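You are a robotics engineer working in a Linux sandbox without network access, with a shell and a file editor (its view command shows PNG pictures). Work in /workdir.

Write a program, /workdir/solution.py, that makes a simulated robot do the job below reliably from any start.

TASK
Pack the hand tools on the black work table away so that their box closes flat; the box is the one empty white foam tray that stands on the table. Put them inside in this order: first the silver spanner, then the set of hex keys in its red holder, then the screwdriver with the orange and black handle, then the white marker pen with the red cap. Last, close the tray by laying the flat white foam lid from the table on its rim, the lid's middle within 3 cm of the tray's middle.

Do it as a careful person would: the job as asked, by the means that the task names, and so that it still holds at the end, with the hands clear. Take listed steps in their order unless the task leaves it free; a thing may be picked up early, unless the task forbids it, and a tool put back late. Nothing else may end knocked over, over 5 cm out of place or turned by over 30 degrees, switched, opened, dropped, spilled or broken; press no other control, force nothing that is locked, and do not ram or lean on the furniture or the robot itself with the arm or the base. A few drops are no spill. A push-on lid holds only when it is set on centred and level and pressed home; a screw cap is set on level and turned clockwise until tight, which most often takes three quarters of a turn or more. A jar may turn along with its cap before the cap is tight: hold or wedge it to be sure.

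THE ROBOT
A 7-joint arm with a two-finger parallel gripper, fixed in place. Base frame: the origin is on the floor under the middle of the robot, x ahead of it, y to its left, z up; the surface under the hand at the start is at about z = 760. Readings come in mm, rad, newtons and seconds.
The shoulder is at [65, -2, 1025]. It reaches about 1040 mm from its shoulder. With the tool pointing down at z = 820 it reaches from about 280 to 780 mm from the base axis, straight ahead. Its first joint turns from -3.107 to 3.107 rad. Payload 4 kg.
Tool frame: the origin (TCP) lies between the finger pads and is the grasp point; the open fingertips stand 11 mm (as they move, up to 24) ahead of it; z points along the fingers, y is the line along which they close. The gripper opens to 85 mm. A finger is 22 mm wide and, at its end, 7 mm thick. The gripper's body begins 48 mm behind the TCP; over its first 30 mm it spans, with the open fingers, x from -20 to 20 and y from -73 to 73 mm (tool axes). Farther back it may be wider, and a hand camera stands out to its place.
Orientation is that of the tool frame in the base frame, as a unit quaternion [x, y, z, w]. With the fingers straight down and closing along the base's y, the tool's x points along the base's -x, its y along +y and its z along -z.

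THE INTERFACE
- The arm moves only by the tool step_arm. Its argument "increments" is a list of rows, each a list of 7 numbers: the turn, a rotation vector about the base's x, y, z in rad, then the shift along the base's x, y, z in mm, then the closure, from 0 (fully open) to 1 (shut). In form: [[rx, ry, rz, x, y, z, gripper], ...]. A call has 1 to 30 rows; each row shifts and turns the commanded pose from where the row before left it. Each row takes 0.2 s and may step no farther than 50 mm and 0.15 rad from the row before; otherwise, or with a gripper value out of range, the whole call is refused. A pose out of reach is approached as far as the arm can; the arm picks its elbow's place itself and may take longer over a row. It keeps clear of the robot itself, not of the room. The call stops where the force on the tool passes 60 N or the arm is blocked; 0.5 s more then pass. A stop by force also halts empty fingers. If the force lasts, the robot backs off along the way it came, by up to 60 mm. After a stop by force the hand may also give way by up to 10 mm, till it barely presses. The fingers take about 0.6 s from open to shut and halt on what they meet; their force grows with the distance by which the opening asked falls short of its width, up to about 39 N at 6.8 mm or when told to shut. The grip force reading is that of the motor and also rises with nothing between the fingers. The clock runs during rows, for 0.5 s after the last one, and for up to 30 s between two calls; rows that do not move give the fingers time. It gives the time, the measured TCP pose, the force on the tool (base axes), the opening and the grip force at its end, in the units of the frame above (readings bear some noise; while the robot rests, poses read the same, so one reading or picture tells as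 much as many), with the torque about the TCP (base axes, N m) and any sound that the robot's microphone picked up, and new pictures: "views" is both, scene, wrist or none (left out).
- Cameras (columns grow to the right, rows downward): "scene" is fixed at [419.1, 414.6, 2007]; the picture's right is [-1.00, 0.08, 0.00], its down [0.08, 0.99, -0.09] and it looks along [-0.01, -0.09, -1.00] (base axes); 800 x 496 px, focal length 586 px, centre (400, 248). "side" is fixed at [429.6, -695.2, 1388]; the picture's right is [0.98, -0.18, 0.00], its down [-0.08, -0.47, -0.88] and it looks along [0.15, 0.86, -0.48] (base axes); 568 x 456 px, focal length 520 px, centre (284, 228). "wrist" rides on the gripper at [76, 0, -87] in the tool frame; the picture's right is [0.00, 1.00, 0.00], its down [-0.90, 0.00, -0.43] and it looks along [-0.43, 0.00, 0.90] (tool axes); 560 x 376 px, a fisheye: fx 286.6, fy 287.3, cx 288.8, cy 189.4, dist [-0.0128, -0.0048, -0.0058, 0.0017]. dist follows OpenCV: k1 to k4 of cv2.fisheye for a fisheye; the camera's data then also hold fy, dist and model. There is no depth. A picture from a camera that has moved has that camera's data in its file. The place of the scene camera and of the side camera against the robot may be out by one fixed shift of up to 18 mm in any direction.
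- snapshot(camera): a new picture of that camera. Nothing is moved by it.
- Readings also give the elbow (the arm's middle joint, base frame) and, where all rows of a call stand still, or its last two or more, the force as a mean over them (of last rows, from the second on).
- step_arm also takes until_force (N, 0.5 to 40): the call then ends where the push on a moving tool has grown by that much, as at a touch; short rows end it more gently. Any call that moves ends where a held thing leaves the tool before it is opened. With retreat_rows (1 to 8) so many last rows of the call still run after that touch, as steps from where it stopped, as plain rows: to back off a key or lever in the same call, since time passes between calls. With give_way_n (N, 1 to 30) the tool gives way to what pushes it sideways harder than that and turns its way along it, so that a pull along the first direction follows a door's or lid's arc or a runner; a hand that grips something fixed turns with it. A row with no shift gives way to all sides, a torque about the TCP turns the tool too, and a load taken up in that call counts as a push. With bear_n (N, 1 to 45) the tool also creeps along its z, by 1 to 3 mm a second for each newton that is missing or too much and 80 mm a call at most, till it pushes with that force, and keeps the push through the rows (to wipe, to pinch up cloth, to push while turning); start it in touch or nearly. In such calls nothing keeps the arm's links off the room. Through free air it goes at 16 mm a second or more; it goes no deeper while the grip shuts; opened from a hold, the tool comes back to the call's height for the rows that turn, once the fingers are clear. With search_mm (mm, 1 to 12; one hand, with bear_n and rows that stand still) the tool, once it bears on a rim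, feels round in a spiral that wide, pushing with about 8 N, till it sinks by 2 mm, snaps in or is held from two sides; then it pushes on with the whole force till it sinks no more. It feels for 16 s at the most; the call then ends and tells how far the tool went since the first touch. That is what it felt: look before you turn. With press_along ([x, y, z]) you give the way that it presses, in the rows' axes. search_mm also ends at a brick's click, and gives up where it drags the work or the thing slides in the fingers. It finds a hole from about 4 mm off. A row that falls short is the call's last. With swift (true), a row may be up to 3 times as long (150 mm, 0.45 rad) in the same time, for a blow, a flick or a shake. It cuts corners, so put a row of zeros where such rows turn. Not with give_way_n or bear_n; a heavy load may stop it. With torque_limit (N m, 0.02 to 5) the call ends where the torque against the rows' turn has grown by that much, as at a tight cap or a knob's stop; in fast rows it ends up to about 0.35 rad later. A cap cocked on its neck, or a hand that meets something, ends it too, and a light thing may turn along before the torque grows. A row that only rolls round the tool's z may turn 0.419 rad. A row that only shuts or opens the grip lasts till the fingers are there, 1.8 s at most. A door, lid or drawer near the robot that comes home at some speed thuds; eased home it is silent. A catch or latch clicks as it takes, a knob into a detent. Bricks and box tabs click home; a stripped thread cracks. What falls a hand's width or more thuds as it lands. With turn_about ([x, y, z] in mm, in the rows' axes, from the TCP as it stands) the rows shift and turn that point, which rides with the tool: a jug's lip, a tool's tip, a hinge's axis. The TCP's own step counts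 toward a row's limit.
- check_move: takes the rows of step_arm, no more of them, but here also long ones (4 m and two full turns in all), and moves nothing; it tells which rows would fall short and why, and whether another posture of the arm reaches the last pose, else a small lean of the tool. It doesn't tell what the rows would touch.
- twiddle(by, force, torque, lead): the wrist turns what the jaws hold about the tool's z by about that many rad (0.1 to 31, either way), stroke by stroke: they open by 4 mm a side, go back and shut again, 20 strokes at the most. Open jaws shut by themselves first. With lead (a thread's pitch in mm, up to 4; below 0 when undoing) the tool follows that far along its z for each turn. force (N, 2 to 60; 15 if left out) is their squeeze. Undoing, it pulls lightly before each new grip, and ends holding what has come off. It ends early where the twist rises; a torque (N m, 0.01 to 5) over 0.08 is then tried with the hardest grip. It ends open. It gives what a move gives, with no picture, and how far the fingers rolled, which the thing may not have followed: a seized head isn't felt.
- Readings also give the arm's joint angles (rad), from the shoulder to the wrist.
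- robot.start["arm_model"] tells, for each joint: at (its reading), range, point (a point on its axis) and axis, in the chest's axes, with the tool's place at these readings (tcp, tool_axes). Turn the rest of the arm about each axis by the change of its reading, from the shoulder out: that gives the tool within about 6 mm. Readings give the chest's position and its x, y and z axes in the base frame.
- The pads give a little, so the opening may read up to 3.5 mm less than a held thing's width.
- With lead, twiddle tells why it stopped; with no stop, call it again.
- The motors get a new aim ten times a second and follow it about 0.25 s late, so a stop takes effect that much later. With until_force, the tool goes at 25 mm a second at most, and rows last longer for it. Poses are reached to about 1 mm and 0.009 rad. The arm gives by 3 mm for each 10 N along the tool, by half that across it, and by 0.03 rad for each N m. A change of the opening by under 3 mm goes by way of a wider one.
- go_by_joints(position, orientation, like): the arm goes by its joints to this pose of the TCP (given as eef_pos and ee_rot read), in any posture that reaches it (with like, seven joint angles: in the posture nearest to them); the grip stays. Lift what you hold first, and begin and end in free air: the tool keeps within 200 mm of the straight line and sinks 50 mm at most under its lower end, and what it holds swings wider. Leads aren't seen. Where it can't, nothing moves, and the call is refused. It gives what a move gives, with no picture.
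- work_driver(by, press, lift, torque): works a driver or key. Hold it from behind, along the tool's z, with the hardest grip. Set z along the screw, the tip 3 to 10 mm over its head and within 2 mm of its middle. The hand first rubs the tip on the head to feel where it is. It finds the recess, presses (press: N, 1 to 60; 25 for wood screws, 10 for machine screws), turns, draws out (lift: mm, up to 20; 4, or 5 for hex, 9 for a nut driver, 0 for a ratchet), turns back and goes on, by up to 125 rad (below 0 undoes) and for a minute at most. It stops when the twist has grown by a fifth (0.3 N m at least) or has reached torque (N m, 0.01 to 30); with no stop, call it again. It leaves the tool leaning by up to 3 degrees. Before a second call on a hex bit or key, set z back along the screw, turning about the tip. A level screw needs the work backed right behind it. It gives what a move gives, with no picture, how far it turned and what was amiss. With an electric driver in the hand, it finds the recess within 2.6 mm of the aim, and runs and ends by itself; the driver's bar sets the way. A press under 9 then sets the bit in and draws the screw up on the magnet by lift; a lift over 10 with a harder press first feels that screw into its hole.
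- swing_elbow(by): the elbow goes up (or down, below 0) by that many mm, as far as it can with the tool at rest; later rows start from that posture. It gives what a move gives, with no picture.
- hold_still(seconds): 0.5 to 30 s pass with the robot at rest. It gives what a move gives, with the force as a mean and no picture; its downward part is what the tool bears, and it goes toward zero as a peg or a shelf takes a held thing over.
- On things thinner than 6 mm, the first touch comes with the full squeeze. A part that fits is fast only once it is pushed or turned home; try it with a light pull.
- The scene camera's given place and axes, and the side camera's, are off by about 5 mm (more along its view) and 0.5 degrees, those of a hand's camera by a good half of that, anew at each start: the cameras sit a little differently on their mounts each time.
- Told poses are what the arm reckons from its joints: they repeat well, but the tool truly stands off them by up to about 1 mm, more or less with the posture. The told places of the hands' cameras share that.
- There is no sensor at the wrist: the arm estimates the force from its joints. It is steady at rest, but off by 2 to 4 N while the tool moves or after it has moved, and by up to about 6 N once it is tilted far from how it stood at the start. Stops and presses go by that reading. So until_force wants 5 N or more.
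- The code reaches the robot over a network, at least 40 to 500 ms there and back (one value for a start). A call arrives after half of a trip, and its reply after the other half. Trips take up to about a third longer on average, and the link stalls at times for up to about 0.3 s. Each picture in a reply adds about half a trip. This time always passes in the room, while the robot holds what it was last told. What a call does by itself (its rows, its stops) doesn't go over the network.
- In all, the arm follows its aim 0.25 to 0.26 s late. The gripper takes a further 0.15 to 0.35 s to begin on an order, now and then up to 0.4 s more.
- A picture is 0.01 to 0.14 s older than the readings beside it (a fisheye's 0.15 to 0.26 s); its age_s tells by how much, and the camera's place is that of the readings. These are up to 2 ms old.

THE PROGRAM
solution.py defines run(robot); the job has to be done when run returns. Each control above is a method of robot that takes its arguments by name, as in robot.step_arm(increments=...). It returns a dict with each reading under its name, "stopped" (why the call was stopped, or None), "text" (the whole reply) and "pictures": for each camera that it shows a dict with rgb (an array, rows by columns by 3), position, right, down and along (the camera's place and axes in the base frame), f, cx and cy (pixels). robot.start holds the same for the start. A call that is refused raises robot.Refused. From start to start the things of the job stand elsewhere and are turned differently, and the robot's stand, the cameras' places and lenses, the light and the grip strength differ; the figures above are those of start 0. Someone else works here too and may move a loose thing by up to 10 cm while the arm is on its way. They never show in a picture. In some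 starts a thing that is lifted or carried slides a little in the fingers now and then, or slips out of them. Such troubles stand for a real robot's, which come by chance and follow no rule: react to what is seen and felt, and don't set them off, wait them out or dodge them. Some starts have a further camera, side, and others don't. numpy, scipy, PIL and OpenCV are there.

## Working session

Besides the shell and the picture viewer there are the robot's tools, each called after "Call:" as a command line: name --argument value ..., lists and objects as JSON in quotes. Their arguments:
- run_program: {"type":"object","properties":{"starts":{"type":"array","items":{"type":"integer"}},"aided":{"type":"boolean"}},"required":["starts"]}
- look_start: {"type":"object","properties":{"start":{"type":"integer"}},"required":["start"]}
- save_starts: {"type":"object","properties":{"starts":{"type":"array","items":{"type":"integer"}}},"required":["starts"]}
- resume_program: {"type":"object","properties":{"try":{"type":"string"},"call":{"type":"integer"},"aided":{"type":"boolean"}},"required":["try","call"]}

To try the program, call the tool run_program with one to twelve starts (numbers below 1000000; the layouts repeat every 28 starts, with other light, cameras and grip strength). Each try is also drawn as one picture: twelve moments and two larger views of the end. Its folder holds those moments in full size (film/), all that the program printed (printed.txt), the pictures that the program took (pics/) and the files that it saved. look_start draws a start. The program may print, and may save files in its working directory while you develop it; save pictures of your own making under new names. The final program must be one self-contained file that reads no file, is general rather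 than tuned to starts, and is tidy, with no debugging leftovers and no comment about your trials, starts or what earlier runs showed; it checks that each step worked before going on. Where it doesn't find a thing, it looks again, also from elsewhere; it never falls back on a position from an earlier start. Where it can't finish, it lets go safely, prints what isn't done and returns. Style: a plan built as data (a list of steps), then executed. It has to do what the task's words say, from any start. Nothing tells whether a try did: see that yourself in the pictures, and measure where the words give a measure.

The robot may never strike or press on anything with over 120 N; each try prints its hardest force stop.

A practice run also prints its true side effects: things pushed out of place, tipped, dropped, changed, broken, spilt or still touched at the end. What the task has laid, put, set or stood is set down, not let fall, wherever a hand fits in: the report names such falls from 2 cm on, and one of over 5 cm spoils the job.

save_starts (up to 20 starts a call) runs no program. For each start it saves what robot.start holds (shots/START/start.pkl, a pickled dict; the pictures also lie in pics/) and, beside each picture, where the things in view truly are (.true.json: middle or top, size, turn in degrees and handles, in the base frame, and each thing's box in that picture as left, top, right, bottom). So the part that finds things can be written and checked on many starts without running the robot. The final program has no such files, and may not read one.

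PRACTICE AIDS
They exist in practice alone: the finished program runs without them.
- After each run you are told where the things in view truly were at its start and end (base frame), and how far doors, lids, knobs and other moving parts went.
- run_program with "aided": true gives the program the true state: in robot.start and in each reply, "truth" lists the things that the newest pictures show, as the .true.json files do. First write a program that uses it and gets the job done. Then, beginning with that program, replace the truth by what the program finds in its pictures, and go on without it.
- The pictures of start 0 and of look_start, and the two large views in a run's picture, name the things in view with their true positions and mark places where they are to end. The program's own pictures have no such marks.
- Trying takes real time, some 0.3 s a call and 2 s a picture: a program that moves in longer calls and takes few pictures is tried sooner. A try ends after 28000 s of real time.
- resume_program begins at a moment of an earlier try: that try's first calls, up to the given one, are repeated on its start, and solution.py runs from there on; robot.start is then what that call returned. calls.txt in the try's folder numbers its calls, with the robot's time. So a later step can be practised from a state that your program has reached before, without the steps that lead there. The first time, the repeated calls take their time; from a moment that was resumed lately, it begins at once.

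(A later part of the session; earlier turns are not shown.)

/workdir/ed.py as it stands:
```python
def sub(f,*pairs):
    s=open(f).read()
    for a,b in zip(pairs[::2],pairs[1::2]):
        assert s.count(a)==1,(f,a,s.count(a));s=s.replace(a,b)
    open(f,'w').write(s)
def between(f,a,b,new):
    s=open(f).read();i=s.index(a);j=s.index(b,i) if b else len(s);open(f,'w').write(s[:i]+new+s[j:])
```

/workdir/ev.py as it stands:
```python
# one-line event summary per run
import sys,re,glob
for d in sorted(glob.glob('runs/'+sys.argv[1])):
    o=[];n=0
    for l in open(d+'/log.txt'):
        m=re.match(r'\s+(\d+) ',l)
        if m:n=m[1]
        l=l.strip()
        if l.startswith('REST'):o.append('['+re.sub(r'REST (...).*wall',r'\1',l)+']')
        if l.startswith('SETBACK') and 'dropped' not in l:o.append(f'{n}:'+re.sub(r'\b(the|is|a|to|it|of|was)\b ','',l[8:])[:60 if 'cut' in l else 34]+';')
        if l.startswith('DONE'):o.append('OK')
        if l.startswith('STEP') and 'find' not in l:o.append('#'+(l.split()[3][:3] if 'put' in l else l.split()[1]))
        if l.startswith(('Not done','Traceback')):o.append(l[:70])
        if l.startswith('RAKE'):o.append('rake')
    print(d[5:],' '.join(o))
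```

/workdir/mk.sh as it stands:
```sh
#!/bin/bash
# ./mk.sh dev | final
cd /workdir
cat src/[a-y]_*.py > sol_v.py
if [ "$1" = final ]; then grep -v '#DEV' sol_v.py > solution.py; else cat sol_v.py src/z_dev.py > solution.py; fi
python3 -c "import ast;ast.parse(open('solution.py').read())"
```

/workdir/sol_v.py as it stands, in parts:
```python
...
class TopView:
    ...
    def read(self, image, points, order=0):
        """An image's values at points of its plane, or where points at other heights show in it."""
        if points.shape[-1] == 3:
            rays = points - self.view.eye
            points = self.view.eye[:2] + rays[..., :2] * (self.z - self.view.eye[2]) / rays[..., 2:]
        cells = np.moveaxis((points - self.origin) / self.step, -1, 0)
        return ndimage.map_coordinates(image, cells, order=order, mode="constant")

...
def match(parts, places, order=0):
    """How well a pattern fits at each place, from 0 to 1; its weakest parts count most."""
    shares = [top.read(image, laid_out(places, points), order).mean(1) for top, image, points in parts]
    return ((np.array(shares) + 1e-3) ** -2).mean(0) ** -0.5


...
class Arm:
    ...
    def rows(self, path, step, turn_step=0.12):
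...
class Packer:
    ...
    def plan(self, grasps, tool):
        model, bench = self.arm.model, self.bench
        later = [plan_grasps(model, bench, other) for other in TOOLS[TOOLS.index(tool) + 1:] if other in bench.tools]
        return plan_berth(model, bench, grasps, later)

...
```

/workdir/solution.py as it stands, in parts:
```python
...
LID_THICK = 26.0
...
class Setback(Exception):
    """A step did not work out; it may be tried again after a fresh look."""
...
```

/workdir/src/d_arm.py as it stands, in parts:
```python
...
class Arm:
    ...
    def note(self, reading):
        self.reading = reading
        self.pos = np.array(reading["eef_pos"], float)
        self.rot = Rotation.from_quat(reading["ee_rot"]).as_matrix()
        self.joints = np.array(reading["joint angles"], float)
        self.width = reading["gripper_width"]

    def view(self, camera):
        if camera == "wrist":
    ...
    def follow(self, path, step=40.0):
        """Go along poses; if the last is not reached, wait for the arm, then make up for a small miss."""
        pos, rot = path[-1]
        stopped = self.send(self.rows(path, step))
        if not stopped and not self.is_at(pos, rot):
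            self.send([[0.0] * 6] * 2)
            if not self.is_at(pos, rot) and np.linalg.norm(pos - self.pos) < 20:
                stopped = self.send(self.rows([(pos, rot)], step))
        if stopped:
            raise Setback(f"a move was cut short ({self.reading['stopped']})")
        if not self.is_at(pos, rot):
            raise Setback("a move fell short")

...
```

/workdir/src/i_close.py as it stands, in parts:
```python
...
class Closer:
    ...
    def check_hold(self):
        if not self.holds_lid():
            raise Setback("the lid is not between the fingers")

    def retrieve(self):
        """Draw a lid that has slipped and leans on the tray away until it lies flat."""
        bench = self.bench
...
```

```bash
cd /workdir && python3 ev.py '026_*'; grep -h LIDDROP runs/026_*/log.txt; awk '/LIDDROP/{f=1} f' runs/026_start50/log.txt | grep -v "snap\|  see\|guess" | cut -c1-150 | head -70
```

```text
026_start48 #spa #hex #scr #mar #lay #centre #take
026_start49 #spa 31:spanner no longer where was; #hex #scr #mar #lay #centre #take
026_start50 #spa #hex #scr #mar #lay 156:move cut short (stopped in row 1: force on tool passed its l; 307:lid not be seen; 385:lid not be seen; 463:lid not be seen; 541:lid not be seen; 619:lid not be seen; #centre 629:arm's joints have no room for move; 638:arm's joints have no room for move; 647:arm's joints have no room for move; Not done: centre the lid; take the hand away
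026_start51 #spa 31:spanner no longer where was; #hex #scr #mar #lay #centre 242:side lid that juts out beyond reac; 246:side lid that juts out beyond reac; Not done: centre the lid; take the hand away
026_start52 #spa #hex #scr #mar 109:marker pen no longer where was; #lay 178:lid not between fingers; #centre #take
026_start53 #spa #hex 60:move cut short (stopped in row 3: held thing left tool; comm; 77:move cut short (stopped in row 7: held thing left tool; comm; 93:move cut short (stopped in row 7: held thing left tool; comm; #scr 139:move cut short (stopped in row 3: held thing left tool; comm; #mar #lay #centre #take
026_start54 #spa 31:spanner no longer where was; #hex #scr #mar #lay #centre #take
026_start55 #spa #hex #scr 85:screwdriver no longer where was; #mar #lay #centre #take
LIDDROP leg 3 (526.0, 539.0, 913.0, -34.0, 0) 25.1
LIDDROP leg 2 (548.0, 451.0, 913.0, -41.0, 0) 25.1
LIDDROP leg 0 (665.0, 159.0, 852.0, -8.0, 27) 28.8
LIDDROP leg 0 (744.0, 261.0, 890.0, -47.0, 19) 28.1
LIDDROP leg 0 (774.0, 204.0, 840.0, -81.0, 20) 21.6
LIDDROP leg 3 (598.0, 488.0, 912.0, 41.0, 0) 25.2
LIDDROP leg 2 (566.0, 407.0, 912.0, -36.0, 1) 25.2
LIDDROP leg 3 (463.0, 472.0, 914.0, -45.0, 0) 25.2
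LIDDROP leg 0 (665.0, 159.0, 852.0, -8.0, 27) 28.8
   150 step 8  265.2 [612.2, 166.4, 920.2] F [-32, -27, 20] w 34.9 26 q -0.5 1.2 -0.3 1.6 1.8 -1.4 1.1 
      TRUE foam lid [699, 258, 850, -26, 34]
   151 step 2  266.3 [611.9, 167.3, 919.5] F [-32, -25, 19] w 34.9 26 q -0.4 1.2 -0.3 1.6 1.8 -1.4 1.1 
   152 step 1  267.2 [623.9, 176.6, 916.7] F [-34, -29, 24] w 38.9 27 q -0.4 1.2 -0.3 1.5 1.8 -1.4 1.1 
      TRUE foam lid [710, 258, 846, -29, 36]
   153 swin 0  268.6 [624.6, 177.7, 917.4] F [-34, -27, 24] w 38.9 26 q -0.3 1.2 -0.1 1.6 1.7 -1.5 1.1 
   154 step 6  270.5 [626.4, 293.3, 920.9] F [-18, -34, 35] w 68.0 26 q -0.1 1.2 -0.2 1.4 1.7 -1.4 1.0 
      TRUE spanner [450, 637, 785, -140, 1]
      TRUE hex key set [574, 657, 795, -172, 0]
      TRUE cross screwd [543, 598, 796, 9, 0]
      TRUE marker pen [492, 518, 791, -150, 36]
      TRUE foam lid [699, 312, 843, -45, 51]
      TRUE rim of the w [513, 606, 870, -140, 0]
   155 step 2  271.6 [625.9, 294.6, 919.8] F [-16, -32, 32] w 67.6 26 q -0.1 1.2 -0.2 1.4 1.7 -1.4 1.0 
   156 step 1  272.7 [619.7, 291.6, 920.9] F [-12, -12, 14] w 61.1 28 q -0.1 1.2 -0.2 1.4 1.7 -1.5 1.0 stopped in row 1: the force on the tool passed 
      TRUE hex key set [573, 659, 795, -171, 0]
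      TRUE marker pen [491, 520, 791, -150, 36]
      TRUE foam lid [695, 312, 841, -45, 51]
      TRUE rim of the w [512, 608, 870, -140, 0]
SETBACK a move was cut short (stopped in row 1: the force on the tool passed its limit at 62 N (the readings are from after the stop); the commanded p
While trying to lay the lid on the tray: a move was cut short (stopped in row 1: the force on the tool passed its limit at 62 N (the readings are from
   157 step 9  276.2 [621.0, 103.0, 909.6] F [1, -1, 4] w 22.9 3 q -0.5 1.1 -0.1 1.7 1.6 -1.5 1.3  stops so far: 1, the hardest at 62 N
      TRUE foam lid [716, 207, 903, -28, 5]
   158 step 6  278.1 [585.0, -5.6, 912.6] F [0, -1, 2] w 22.9 3 q -0.7 1.1 -0.0 1.9 1.6 -1.5 1.4  stops so far: 1, the hardest at 62 N
      TRUE foam lid [706, 67, 904, -44, 4]
   159 step 6  280.0 [538.3, -95.2, 913.7] F [-1, -1, 1] w 22.9 3 q -0.9 1.1 0.0 2.1 1.5 -1.6 1.6  stops so far: 1, the hardest at 62 N
      TRUE foam lid [674, -57, 906, -60, 4]
   160 step 6  281.9 [500.2, -146.4, 877.0] F [-1, -1, 1] w 22.9 3 q -1.0 1.2 0.1 2.2 1.5 -1.7 1.8  stops so far: 1, the hardest at 62 N
      TRUE foam lid [640, -134, 869, -70, 4]
   161 step 4  283.4 [499.5, -146.0, 808.9] F [-3, -2, 1] w 22.9 4 q -1.0 1.4 0.1 2.1 1.5 -1.7 1.8  stops so far: 1, the hardest at 62 N
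      TRUE foam lid [640, -134, 800, -70, 4]
   162 step 12 uf 286.6 [499.2, -145.5, 773.0] F [-1, -1, 1] w 22.9 3 q -1.0 1.5 0.1 2.0 1.5 -1.7 1.9  stops so far: 1, the hardest at 62 N
      TRUE foam lid [639, -132, 765, -70, 4]
   163 step 3  288.3 [499.2, -145.5, 773.0] F [-1, -1, 0] w 44.3 0 q -1.0 1.5 0.1 2.0 1.5 -1.7 1.9  stops so far: 1, the hardest at 62 N
   164 step 7  290.5 [453.7, -192.8, 773.1] F [-1, -1, 1] w 44.3 0 q -1.1 1.4 0.2 1.9 1.6 -1.7 1.8  stops so far: 1, the hardest at 62 N
   165 step 8  292.8 [453.7, -191.9, 984.9] F [-2, -1, 0] w 44.3 0 q -1.1 0.9 0.2 2.2 1.7 -1.7 1.5  stops so far: 1, the hardest at 62 N
   167 step 2  294.8 [453.8, -192.6, 1024.7] F [-2, -1, 1] w 85.3 0 q -1.1 0.8 0.2 2.2 1.7 -1.8 1.4  stops so far: 1, the hardest at 62 N
   168 go_b 0  306.2 [363.4, 397.6, 1045.5] F [0, -1, 0] w 85.3 0 q 0.9 0.3 -0.0 1.5 -0.0 1.1 0.0  stops so far: 1, the hardest at 62 N
   169 step 7  308.3 [484.8, 558.3, 1082.7] F [0, 0, 1] w 85.3 0 q 0.9 0.8 0.0 0.7 -0.0 1.4 0.0  stops so far: 1, the hardest at 62 N
   170 step 1  309.2 [484.8, 558.0, 1082.3] F [0, 1, 1] w 85.3 0 q 0.9 0.8 0.0 0.7 -0.0 1.4 0.0  stops so far: 1, the hardest at 62 N
foam [512.27 607.87   0.67] 0.87784517 1.0 0.0666980892419815
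   173 step 20  314.9 [585.6, -92.7, 1083.8] F [0, -1, -2] w 85.3 0 q 0.0 0.3 0.3 1.4 -0.1 1.1 0.1  stops so far: 1, the hardest at 62 N
   174 step 1  315.8 [585.9, -92.4, 1084.0] F [0, 0, -2] w 85.3 0 q 0.0 0.3 0.3 1.4 -0.1 1.1 0.1  stops so far: 1, the hardest at 62 N
foam [ 617.71 -139.32    1.92] 0.84042937 0.6586826347305389 0.0033170285169035196
   176 step 6  318.3 [589.9, -108.1, 1084.5] F [-2, 0, -1] w 85.3 0 q -0.0 0.4 0.2 1.3 -0.1 1.2 0.5  stops so far: 1, the hardest at 62 N
   177 step 1  319.2 [590.0, -108.1, 1084.9] F [-1, 0, -1] w 85.3 0 q -0.0 0.4 0.2 1.3 -0.1 1.2 0.5  stops so far: 1, the hardest at 62 N
foam [ 617.53 -139.07    1.92] 0.8334282 0.7181208053691275 0.0034317541867494583
   180 step 7  322.5 [571.7, -130.6, 1085.1] F [-1, 0, 0] w 85.3 0 q -0.0 0.3 0.3 1.4 -0.1 1.1 0.1  stops so far: 1, the hardest at 62 N
   181 step 1  323.4 [571.7, -130.6, 1085.0] F [-1, 0, 0] w 85.3 0 q -0.0 0.3 0.3 1.4 -0.1 1.1 0.1  stops so far: 1, the hardest at 62 N
foam [ 643.13 -129.93    1.92] 0.82628316 0.6493506493506493 0.003315803362056613
   183 step 7  326.1 [606.7, -102.1, 1084.5] F [-1, 0, 1] w 85.3 0 q -0.0 0.4 0.2 1.3 -0.1 1.2 0.5  stops so far: 1, the hardest at 62 N
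   184 step 1  327.0 [606.6, -102.2, 1084.5] F [-1, 0, 1] w 85.3 0 q -0.0 0.4 0.2 1.3 -0.1 1.2 0.5  stops so far: 1, the hardest at 62 N
foam [ 617.54 -138.65    1.92] 0.83888054 0.7412587412587412 0.0031788803171366453
   186 step 27  333.9 [83.2, 605.6, 1073.2] F [0, 0, 1] w 85.3 0 q 1.4 0.5 -0.3 1.1 0.2 1.2 -0.1  stops so far: 1, the hardest at 62 N
   187 step 1  334.8 [84.2, 605.7, 1073.4] F [1, -1, 1] w 85.3 0 q 1.4 0.5 -0.3 1.1 0.2 1.2 -0.1  stops so far: 1, the hardest at 62 N
   190 step 27  342.8 [572.0, -130.5, 1084.5] F [0, 0, 0] w 85.3 0 q 0.0 0.3 0.4 1.4 -0.1 1.1 0.1  stops so far: 1, the hardest at 62 N
   191 step 1  344.5 [571.3, -131.3, 1084.6] F [0, 0, 0] w 85.3 0 q 0.0 0.3 0.4 1.4 -0.1 1.1 0.1  stops so far: 1, the hardest at 62 N
foam [ 643.27 -129.84    1.92] 0.8239603 0.6535947712418301 0.003157986793667078
   193 step 7  347.1 [607.7, -102.2, 1084.3] F [1, 0, 0] w 85.3 0 q -0.0 0.4 0.3 1.3 -0.1 1.2 0.5  stops so far: 1, the hardest at 62 N
   194 step 1  348.0 [607.4, -101.8, 1084.1] F [0, 0, 0] w 85.3 0 q -0.0 0.4 0.3 1.3 -0.1 1.2 0.5  stops so far: 1, the hardest at 62 N
foam [ 617.28 -138.89    1.92] 0.8388845 0.7482517482517482 0.0031017358414828777
   196 step 19  353.2 [421.8, 486.4, 1074.2] F [1, -1, 0] w 85.3 0 q 0.9 0.5 -0.0 1.1 0.0 1.2 -0.0  stops so far: 1, the hardest at 62 N
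   197 step 1  354.1 [421.8, 486.3, 1074.5] F [1, -1, 0] w 85.3 0 q 0.9 0.5 -0.0 1.1 0.0 1.2 -0.0  stops so far: 1, the hardest at 62 N
   200 step 20  359.9 [571.5, -131.2, 1085.1] F [1, 1, 0] w 85.3 0 q 0.0 0.3 0.4 1.4 -0.2 1.1 0.1  stops so far: 1, the hardest at 62 N
   201 step 1  360.9 [571.5, -130.7, 1084.9] F [1, 1, -1] w 85.3 0 q 0.0 0.3 0.4 1.4 -0.1 1.1 0.1  stops so far: 1, the hardest at 62 N
foam [ 643.36 -130.02    1.92] 0.8251082 0.6578947368421053 0.0033661804627627134
   203 step 7  363.5 [607.4, -102.6, 1083.8] F [0, -1, 0] w 85.3 0 q 0.0 0.4 0.3 1.3 -0.1 1.2 0.6  stops so far: 1, the hardest at 62 N
   204 step 1  364.4 [607.2, -102.3, 1083.9] F [0, -1, 0] w 85.3 0 q 0.0 0.4 0.3 1.3 -0.1 1.2 0.6  stops so far: 1, the hardest at 62 N
foam [ 617.36 -138.73    1.92] 0.8388392 0.7446808510638298 0.0032811148557811975
```

```bash
cd /workdir && python3 - <<'E'
import re,glob,numpy as np
# widths and forces while the lid is held, in runs without injected faults
W=[];F=[]
for d in sorted(glob.glob('runs/01[89]_*')+glob.glob('runs/023_*')):
    on=False;w=[]
    for l in open(d+'/log.txt'):
        if l.startswith('STEP lay'):on=True
        if l.startswith('STEP centre'):on=False
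        m=re.search(r'F \[(.*?)\] w ([\d.]+)',l)
        if on and m and 15<float(m[2])<35:
            w.append(float(m[2]));
            if ' uf ' not in l:F.append(np.linalg.norm(eval(m[1])))
    if w:W.append((min(w),max(w),w[0]))
W=np.array(W);print(len(W),W.min(0),W.max(0),(W[:,1]-W[:,2]).max(),np.sort(F)[-8:])
# forces after plain moves
F=[]
for d in sorted(glob.glob('runs/01[89]_*')+glob.glob('runs/02[35]_*')):
    for l in open(d+'/log.txt'):
        m=re.search(r'F \[(.*?)\] w ([\d.]+)',l)
        if m and ' uf ' not in l:F.append(np.linalg.norm(eval(m[1])))
print(np.percentile(F,[50,90,99,99.9,100]))
E
```

```text
28 [21.2 25.1 25.1] [25.4 25.7 25.7] 0.0 [6.78232998 7.         7.         7.14142843 7.14142843 7.34846923
 7.81024968 8.        ]
[ 2.23606798  4.47213595  7.02842712  9.24750891 13.07669683]
```

```bash
cd /workdir && python3 - <<'E'
from ed import *
sub('src/d_arm.py','''        self.width = reading["gripper_width"]
''','''        self.width = reading["gripper_width"]
        self.force = np.linalg.norm(reading["wrist_force"])
''','''wait for the arm, then make up for a small miss."""''','''wait for the arm, then make up for a small miss in free air."""''',
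'''and np.linalg.norm(pos - self.pos) < 20:''','''and np.linalg.norm(pos - self.pos) < 20 and self.force < 12:''')
sub('src/i_close.py','''            raise Setback("the lid is not between the fingers")
''','''            raise Setback("the lid is not between the fingers")
        if self.arm.width > LID_THICK + 1.5:
            raise Setback("the lid hangs askew in the fingers")
''')
E
./mk.sh; (echo SEED=0; cat z_lid.py | sed "s/_st\['want'\]=int(.*%4/_st['want']=SEED/") >> solution.py; tail -14 solution.py | head -6
```

```text
SEED=0
_follow=Arm.follow;_st=dict(leg=0,done=False)
def _f(self,path,step=40.):
    _follow(self,path,step)
    if self.load is not None and abs(self.rot[2,2])<.3 and not _st['done']:
        if 'want' not in _st:_st['want']=SEED
```

Call:
run_program --starts '[50,51,56,57,58,59]' --aided true

```text
start 50: the program ran to its end; ended at 363 s after 205 calls; force stops 0; side effects: none; picture: runs/027_start50/film.png
truly, at the start (base frame, mm): spanner middle [198.0, 465.0, 764.0], turned -144.0 degrees; tray near top [517.0, 600.0, 781.0], turned -141.0 degrees; hex key set middle [157.0, 553.0, 774.0], turned -103.0 degrees; cross screwdriver middle [348.0, 354.0, 775.0], turned 128.0 degrees; marker pen middle [261.0, 342.0, 769.0], turned -43.0 degrees; foam lid middle [613.0, 65.0, 773.0], turned -45.0 degrees; rim of the white tray top [517.0, 600.0, 870.0], turned -140.0 degrees
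truly, at the end (base frame, mm): spanner middle [464.0, 574.0, 785.0], turned -171.0 degrees; tray near top [517.0, 600.0, 781.0], turned -141.0 degrees; hex key set middle [581.0, 669.0, 795.0], turned -80.0 degrees; cross screwdriver middle [528.0, 544.0, 796.0], turned 27.0 degrees; marker pen middle [468.0, 638.0, 789.0], turned -151.0 degrees; foam lid middle [514.0, 600.0, 883.0], turned 39.0 degrees; rim of the white tray top [517.0, 600.0, 870.0], turned -140.0 degrees; white tray middle [517.0, 600.0, 815.0], turned -141.0 degrees
truly, parts that move: emergency stop slides from 0 (shut) to 8 (open) mm: 0 at the start, 0 to 0 on the way, 0 at the end; spray bottle trigger turns from 0 (shut) to 20 (open) degrees: -0 at the start, -0 to -0 on the way, -0 at the end; right feed button slides from 0 (shut) to 4 (open) mm: -0 at the start, -0 to -0 on the way, -0 at the end; left feed button slides from 0 (shut) to 4 (open) mm: -0 at the start, -0 to -0 on the way, -0 at the end; feed direction switch turns from 0 (shut) to 60 (open) degrees: 0 at the start, 0 to 0 on the way, 0 at the end; load button slides from 0 (shut) to 4 (open) mm: -0 at the start, -0 to -0 on the way, -0 at the end; dark guide wheel turns from 0 (shut) to 360 (open) degrees: 0 at the start, 0 to 0 on the way, 0 at the end

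start 51: the program ran to its end; ended at 530 s after 276 calls; force stops 0; side effects: spanner tipped; picture: runs/027_start51/film.png
truly, at the start (base frame, mm): spanner middle [117.0, 535.0, 764.0], turned 82.0 degrees; tray near top [495.0, 608.0, 781.0], turned -45.0 degrees; hex key set middle [208.0, 420.0, 774.0], turned -86.0 degrees; cross screwdriver middle [303.0, 326.0, 775.0], turned 19.0 degrees; marker pen middle [507.0, 294.0, 769.0], turned 135.0 degrees; foam lid middle [716.0, -36.0, 773.0], turned -45.0 degrees; rim of the white tray top [495.0, 608.0, 870.0], turned -44.0 degrees
truly, at the end (base frame, mm): spanner middle [504.0, 602.0, 785.0], turned 94.0 degrees; tray near top [503.0, 610.0, 781.0], turned -45.0 degrees; hex key set middle [569.0, 604.0, 795.0], turned -54.0 degrees; cross screwdriver middle [450.0, 627.0, 796.0], turned -74.0 degrees; marker pen middle [577.0, 525.0, 789.0], turned -145.0 degrees; foam lid middle [501.0, 624.0, 883.0], turned -45.0 degrees; rim of the white tray top [503.0, 610.0, 870.0], turned -44.0 degrees; white tray middle [503.0, 610.0, 815.0], turned -45.0 degrees
truly, parts that move: spray bottle trigger turns from 0 (shut) to 20 (open) degrees: -0 at the start, -0 to -0 on the way, -0 at the end; emergency stop slides from 0 (shut) to 8 (open) mm: 0 at the start, 0 to 0 on the way, 0 at the end; right feed button slides from 0 (shut) to 4 (open) mm: -0 at the start, -0 to -0 on the way, -0 at the end; left feed button slides from 0 (shut) to 4 (open) mm: -0 at the start, -0 to -0 on the way, -0 at the end; feed direction switch turns from 0 (shut) to 60 (open) degrees: 0 at the start, 0 to 0 on the way, 0 at the end

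start 56: the program ran to its end; ended at 407 s after 217 calls; force stops 0; side effects: none; picture: runs/027_start56/film.png
truly, at the start (base frame, mm): spanner middle [138.0, 565.0, 764.0], turned -134.0 degrees; tray near top [530.0, 573.0, 781.0], turned -45.0 degrees; hex key set middle [257.0, 354.0, 774.0], turned -151.0 degrees; cross screwdriver middle [430.0, 311.0, 775.0], turned -118.0 degrees; marker pen middle [558.0, 205.0, 769.0], turned -30.0 degrees; foam lid middle [700.0, -52.0, 773.0], turned -45.0 degrees; rim of the white tray top [530.0, 573.0, 870.0], turned -44.0 degrees
truly, at the end (base frame, mm): spanner middle [505.0, 597.0, 785.0], turned -94.0 degrees; tray near top [530.0, 573.0, 781.0], turned -45.0 degrees; hex key set middle [432.0, 630.0, 795.0], turned -125.0 degrees; cross screwdriver middle [563.0, 540.0, 796.0], turned -97.0 degrees; marker pen middle [627.0, 498.0, 789.0], turned 56.0 degrees; foam lid middle [533.0, 577.0, 883.0], turned -45.0 degrees; rim of the white tray top [530.0, 573.0, 870.0], turned -44.0 degrees; white tray middle [530.0, 573.0, 815.0], turned -45.0 degrees
truly, parts that move: spray bottle trigger turns from 0 (shut) to 20 (open) degrees: -0 at the start, -0 to -0 on the way, -0 at the end; emergency stop slides from 0 (shut) to 8 (open) mm: 0 at the start, 0 to 0 on the way, 0 at the end; right feed button slides from 0 (shut) to 4 (open) mm: -0 at the start, -0 to -0 on the way, -0 at the end; left feed button slides from 0 (shut) to 4 (open) mm: -0 at the start, -0 to -0 on the way, -0 at the end; feed direction switch turns from 0 (shut) to 60 (open) degrees: 0 at the start, 0 to 0 on the way, 0 at the end; load button slides from 0 (shut) to 4 (open) mm: -0 at the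 start, -0 to -0 on the way, -0 at the end

start 57: the program ran to its end; ended at 499 s after 255 calls; force stops 0; side effects: none; picture: runs/027_start57/film.png
truly, at the start (base frame, mm): spanner middle [304.0, 489.0, 764.0], turned -130.0 degrees; tray near top [581.0, 586.0, 781.0], turned 137.0 degrees; hex key set middle [163.0, 487.0, 774.0], turned -128.0 degrees; cross screwdriver middle [377.0, 284.0, 775.0], turned 57.0 degrees; marker pen middle [527.0, 266.0, 769.0], turned 163.0 degrees; foam lid middle [791.0, 6.0, 773.0], turned -45.0 degrees; rim of the white tray top [581.0, 586.0, 870.0], turned 138.0 degrees
truly, at the end (base frame, mm): spanner middle [491.0, 669.0, 785.0], turned -132.0 degrees; hex key set middle [541.0, 623.0, 795.0], turned -133.0 degrees; cross screwdriver middle [659.0, 606.0, 796.0], turned 127.0 degrees; marker pen middle [610.0, 557.0, 790.0], turned -84.0 degrees; foam lid middle [583.0, 591.0, 883.0], turned -43.0 degrees; rim of the white tray top [581.0, 586.0, 870.0], turned 138.0 degrees; white tray middle [581.0, 586.0, 815.0], turned 137.0 degrees
truly, parts that move: emergency stop slides from 0 (shut) to 8 (open) mm: 0 at the start, 0 to 0 on the way, 0 at the end; spray bottle trigger turns from 0 (shut) to 20 (open) degrees: -0 at the start, -0 to -0 on the way, -0 at the end; right feed button slides from 0 (shut) to 4 (open) mm: -0 at the start, -0 to -0 on the way, -0 at the end; feed direction switch turns from 0 (shut) to 60 (open) degrees: 0 at the start, 0 to 0 on the way, 0 at the end

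start 58: the program ran to its end; ended at 316 s after 199 calls; force stops 0; side effects: none; picture: runs/027_start58/film.png
truly, at the start (base frame, mm): spanner middle [94.0, 513.0, 764.0], turned 10.0 degrees; tray near top [522.0, 653.0, 781.0], turned 136.0 degrees; hex key set middle [341.0, 519.0, 774.0], turned 101.0 degrees; cross screwdriver middle [503.0, 226.0, 775.0], turned 18.0 degrees; marker pen middle [450.0, 371.0, 769.0], turned -71.0 degrees; foam lid middle [779.0, 107.0, 773.0], turned -45.0 degrees; rim of the white tray top [522.0, 653.0, 870.0], turned 137.0 degrees
truly, at the end (base frame, mm): spanner middle [432.0, 741.0, 785.0], turned 48.0 degrees; tray near top [522.0, 653.0, 781.0], turned 136.0 degrees; hex key set middle [492.0, 701.0, 795.0], turned 36.0 degrees; cross screwdriver middle [601.0, 670.0, 796.0], turned 121.0 degrees; marker pen middle [566.0, 613.0, 790.0], turned -84.0 degrees; foam lid middle [524.0, 664.0, 883.0], turned -44.0 degrees; rim of the white tray top [522.0, 653.0, 870.0], turned 137.0 degrees; white tray middle [522.0, 653.0, 815.0], turned 136.0 degrees
truly, parts that move: emergency stop slides from 0 (shut) to 8 (open) mm: 0 at the start, 0 to 0 on the way, 0 at the end; dark guide wheel turns from 0 (shut) to 360 (open) degrees: 0 at the start, 0 to 0 on the way, 0 at the end

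start 59: the program ran to its end; ended at 300 s after 186 calls; force stops 0; side effects: none; picture: runs/027_start59/film.png
truly, at the start (base frame, mm): spanner middle [126.0, 529.0, 764.0], turned 116.0 degrees; tray near top [618.0, 566.0, 781.0], turned 56.0 degrees; hex key set middle [249.0, 399.0, 774.0], turned 51.0 degrees; cross screwdriver middle [387.0, 334.0, 775.0], turned -78.0 degrees; marker pen middle [708.0, 256.0, 769.0], turned -152.0 degrees; foam lid middle [775.0, -51.0, 773.0], turned -45.0 degrees; rim of the white tray top [618.0, 566.0, 870.0], turned 58.0 degrees
truly, at the end (base frame, mm): spanner middle [633.0, 489.0, 785.0], turned 56.0 degrees; hex key set middle [572.0, 512.0, 795.0], turned 56.0 degrees; cross screwdriver middle [568.0, 576.0, 796.0], turned -128.0 degrees; marker pen middle [680.0, 609.0, 790.0], turned -143.0 degrees; foam lid middle [620.0, 557.0, 882.0], turned -124.0 degrees; rim of the white tray top [618.0, 566.0, 870.0], turned 58.0 degrees; white tray middle [618.0, 566.0, 815.0], turned 56.0 degrees
truly, parts that move: spray bottle trigger turns from 0 (shut) to 20 (open) degrees: -0 at the start, -0 to -0 on the way, -0 at the end; emergency stop slides from 0 (shut) to 8 (open) mm: 0 at the start, 0 to 0 on the way, 0 at the end; feed direction switch turns from 0 (shut) to 60 (open) degrees: 0 at the start, 0 to 0 on the way, 0 at the end; left feed button slides from 0 (shut) to 4 (open) mm: -0 at the start, -0 to -0 on the way, -0 at the end; load button slides from 0 (shut) to 4 (open) mm: -0 at the start, -0 to -0 on the way, -0 at the end; dark guide wheel turns from 0 (shut) to 360 (open) degrees: 0 at the start, 0 to 0 on the way, 0 at the end; right feed button slides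 from 0 (shut) to 4 (open) mm: -0 at the start, -0 to -0 on the way, -0 at the end
```

```bash
cd /workdir && python3 ev.py '027_*' | cut -c1-420; grep -h LIDDROP runs/027_*/log.txt; awk '/put the spanner/{f=1} /put the hex/{f=0} f' runs/027_start51/log.txt | grep -E "TRUE span|PLAN|SETB|RAKE|space|held" | cut -c1-150 | head -50
```

```text
027_start50 #spa #hex #scr 83:screwdriver not between fingers; #mar #lay 154:found no way there; nothing moved; #centre #take
027_start51 #spa 33:spanner not between fingers; 54:has slipped out fingers; #hex #scr #mar #lay 191:lid hangs askew in fingers; 193:move cut short (stopped in row 9: held thing left tool; comm; #centre #take
027_start56 #spa #hex 52:hex key set no longer where was; #scr #mar #lay 158:lid hangs askew in fingers; #centre #take
027_start57 #spa #hex #scr #mar #lay 156:move cut short (stopped in row 22: held thing left tool; com; #centre #take
027_start58 #spa #hex #scr #mar #lay #centre #take
027_start59 #spa #hex #scr #mar #lay #centre #take
LIDDROP leg 0 (705.0, 156.0, 914.0, -14.0, 0) 25.2
LIDDROP leg 0 (752.0, 255.0, 889.0, -47.0, 19) 28.4
LIDDROP leg 0 (751.0, 226.0, 895.0, -46.0, 12) 28.1
LIDDROP leg 0 (702.0, 175.0, 904.0, -62.0, 4) 25.6
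LIDDROP leg 0 (733.0, 244.0, 914.0, -46.0, 1) 25.3
LIDDROP leg 0 (732.0, 288.0, 920.0, -81.0, 14) 27.5
PLAN spanner 3.0 [ 0. 10.  0. 20.] 46.0 [413.58 695.57   6.89 781.     0.  ]
      TRUE spanner [152, 489, 764, 80, 1]
SETBACK the spanner is not between the fingers
PLAN spanner 23.0 [  0.  10.   0. -10.] 46.0 [483.15 606.83   7.94 781.     0.  ]
      TRUE spanner [147, 490, 764, 81, 1]
      TRUE spanner [146, 481, 797, 81, 1]
      TRUE spanner [146, 482, 913, 81, 1]
      TRUE spanner [482, 599, 913, 95, 9]
      TRUE spanner [483, 600, 819, 96, 10]
   54 step 6 uf 82.7 [477.9, 625.2, 842.2] F [0, 0, 1] w 0.0 19 q 1.0 1.1 0.1 0.7 -0.1 1.1 0.7 stopped in row 1: the held thing left the tool; the com
      TRUE spanner [509, 607, 785, 93, 179]
SETBACK it has slipped out of the fingers
PLAN spanner 3.0 [ 0. 20.  0.  0.] 46.0 [502.23 606.03   7.94 781.     0.  ]
      TRUE spanner [507, 609, 785, 94, 179]
      TRUE spanner [507, 594, 816, 93, 178]
      TRUE spanner [507, 594, 912, 93, 179]
      TRUE spanner [504, 600, 912, 95, 179]
      TRUE spanner [503, 602, 814, 94, 178]
      TRUE spanner [504, 602, 785, 94, 179]
```

```bash
cd /workdir && cat > sl3.py <<'E'
import re,glob,sys,collections
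n=collections.Counter();rows=[]
for d in sorted(sum((glob.glob('runs/'+g) for g in sys.argv[1:]),[])):
    tool=None;t0=None;pw=85
    try:L=open(d+'/log.txt').read().split('\n')
    except FileNotFoundError:continue
    for i,l in enumerate(L):
        if l.startswith('PLAN'):tool=l.split()[1];plan=l;t0=None
        if l.startswith('STEP lay'):break
        m=re.match(r'\s+(\d+) step (\d+) (uf)? ([\d.]+) \[(.*?)\] F .*? w ([\d.]+) (\d+)',l)
        if not m or not tool:continue
        t,w,g=float(m[4]),float(m[6]),int(m[7]);z=float(m[5].split(',')[2])
        if t0 is None and g>12 and w>5:t0=t;n[tool]+=1;k=0;ws=[w]
        elif t0 is not None:
            k+=1;ws.append(w)
            if w<3:rows.append((tool,d[5:],'call',k,'dt',round(t-t0,1),'z',round(z),ws[:-1],plan.split('[')[0].split()[-1],plan.split('[')[1].split(']')[0]));t0=None
            elif g<5:t0=None
print(n)
for r in sorted(rows,key=lambda r:(r[0],r[5])):print(*r)
E
python3 sl3.py '01[89]_*' '02[3567]_*'
```

```text
Counter({'hex': 63, 'spanner': 61, 'screwdriver': 57, 'marker': 51})
hex 018_start1 call 1 dt 1.2 z 819 [36.0] 0.0  0. 20.  0.  0.
hex 026_start53 call 1 dt 2.0 z 818 [36.0] 0.0 180.   0.   0.  10.
hex 023_start25 call 1 dt 2.1 z 816 [36.0] 0.0 180.  30.   0.  20.
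hex 018_start13 call 1 dt 2.5 z 818 [36.0] 0.0   0.  20.   0. -10.
hex 019_start25 call 2 dt 2.5 z 935 [36.0, 36.0] 0.0 180.  30.   0. -20.
hex 023_start25 call 2 dt 3.0 z 935 [36.0, 36.0] 0.0   0.  30.   0. -20.
hex 018_start6 call 2 dt 3.4 z 936 [36.0, 36.0] 0.0  0. 10.  0. 20.
hex 023_start25 call 2 dt 3.5 z 933 [36.0, 36.0] 0.0 180.  30.   0.  20.
hex 026_start53 call 3 dt 4.3 z 934 [36.0, 36.0, 36.0] 0.0 180.   0.   0.  10.
hex 026_start53 call 3 dt 4.3 z 936 [36.0, 36.0, 36.0] 0.0 180.   0.   0.  10.
hex 019_start25 call 3 dt 4.9 z 934 [36.0, 36.0, 36.0] 0.0 180.  30.   0. -20.
screwdriver 025_start44 call 1 dt 1.3 z 819 [29.6] -50.0   0.   0.   0. -20.
screwdriver 025_start40 call 1 dt 1.4 z 818 [33.2] -50.0   0.   0.   0. -20.
screwdriver 018_start1 call 2 dt 3.1 z 935 [33.1, 33.1] -50.0   0.   0.   0. -30.
screwdriver 025_start44 call 2 dt 3.1 z 936 [33.6, 33.6] -50.0   0.   0.   0. -20.
screwdriver 019_start21 call 2 dt 3.4 z 936 [33.6, 32.4] -50.0   0.   0.   0. -30.
spanner 018_start13 call 1 dt 1.5 z 820 [13.6] 3.0 180.  10.   0. -20.
spanner 019_start25 call 2 dt 2.8 z 936 [13.6, 13.6] 3.0 180.  10.   0.  20.
spanner 025_start40 call 2 dt 2.9 z 935 [13.6, 13.6] 3.0 180.  10.   0. -20.
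spanner 025_start44 call 2 dt 3.4 z 934 [13.6, 13.6] 3.0  0. 10.  0. 20.
spanner 023_start25 call 3 dt 5.8 z 934 [13.6, 13.6, 13.6] 3.0 180.  10.   0.  20.
spanner 019_start25 call 3 dt 6.1 z 936 [13.6, 13.6, 13.6] 3.0 180.  10.   0.  20.
spanner 023_start10 call 3 dt 6.2 z 936 [14.0, 13.7, 13.7] 3.0 180.  10.   0. -20.
spanner 027_start51 call 5 dt 9.1 z 842 [14.8, 14.8, 14.8, 14.8, 14.8] 23.0   0.  10.   0. -10.
spanner 019_start20 call 4 dt 11.3 z 892 [13.6, 13.6, 13.6, 13.3] 3.0   0.  20.   0. -20.
```

```bash
cd /workdir && ./mk.sh final && grep -n -i -E "DEV|truth|open\(|pickle|trial[^\[,)]|print\(" solution.py | cut -c1-140; awk 'length>120' solution.py | wc -l; python3 - <<'E'
import ast,collections,re
s=open('solution.py').read();t=ast.parse(s)
names=collections.Counter(re.findall(r'[A-Za-z_]\w*',s))
defs=[n.name for n in ast.walk(t) if isinstance(n,(ast.FunctionDef,ast.ClassDef))]+[x.id for n in t.body if isinstance(n,ast.Assign) for x in n.targets if isinstance(x,ast.Name)]+[a.asname or a.name for n in t.body if isinstance(n,(ast.Import,ast.ImportFrom)) for a in n.names]
print('unused:',[d for d in defs if names[d]<2])
E
tail -c 200 solution.py; cp solution.py final_1.py; md5sum solution.py
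```

```text
566:            return np.append(weight * outside(local, FOAM_HALF, FOAM_CORNER), [0.02, 0.02, 0.02, 0.1] * (trial - guess))
594:            pull = 30 * np.arcsinh([0.1, 0.1, 10, 8, 8, 1200, 8] * (trial - guess) / 30)
1772:            print(f"While trying to {step.goal}: {trouble}")
1795:            print("Not done:", "; ".join(left.goal for left in plan[index:]))
1797:    print("The tools are in the tray and the lid lies on its rim.")
0
unused: ['run', '__getitem__']
                arm.rise(TRAVEL_Z)
            print("Not done:", "; ".join(left.goal for left in plan[index:]))
            return
    print("The tools are in the tray and the lid lies on its rim.")
0e139d8a8622fc68d681e7c498539fed  solution.py
```

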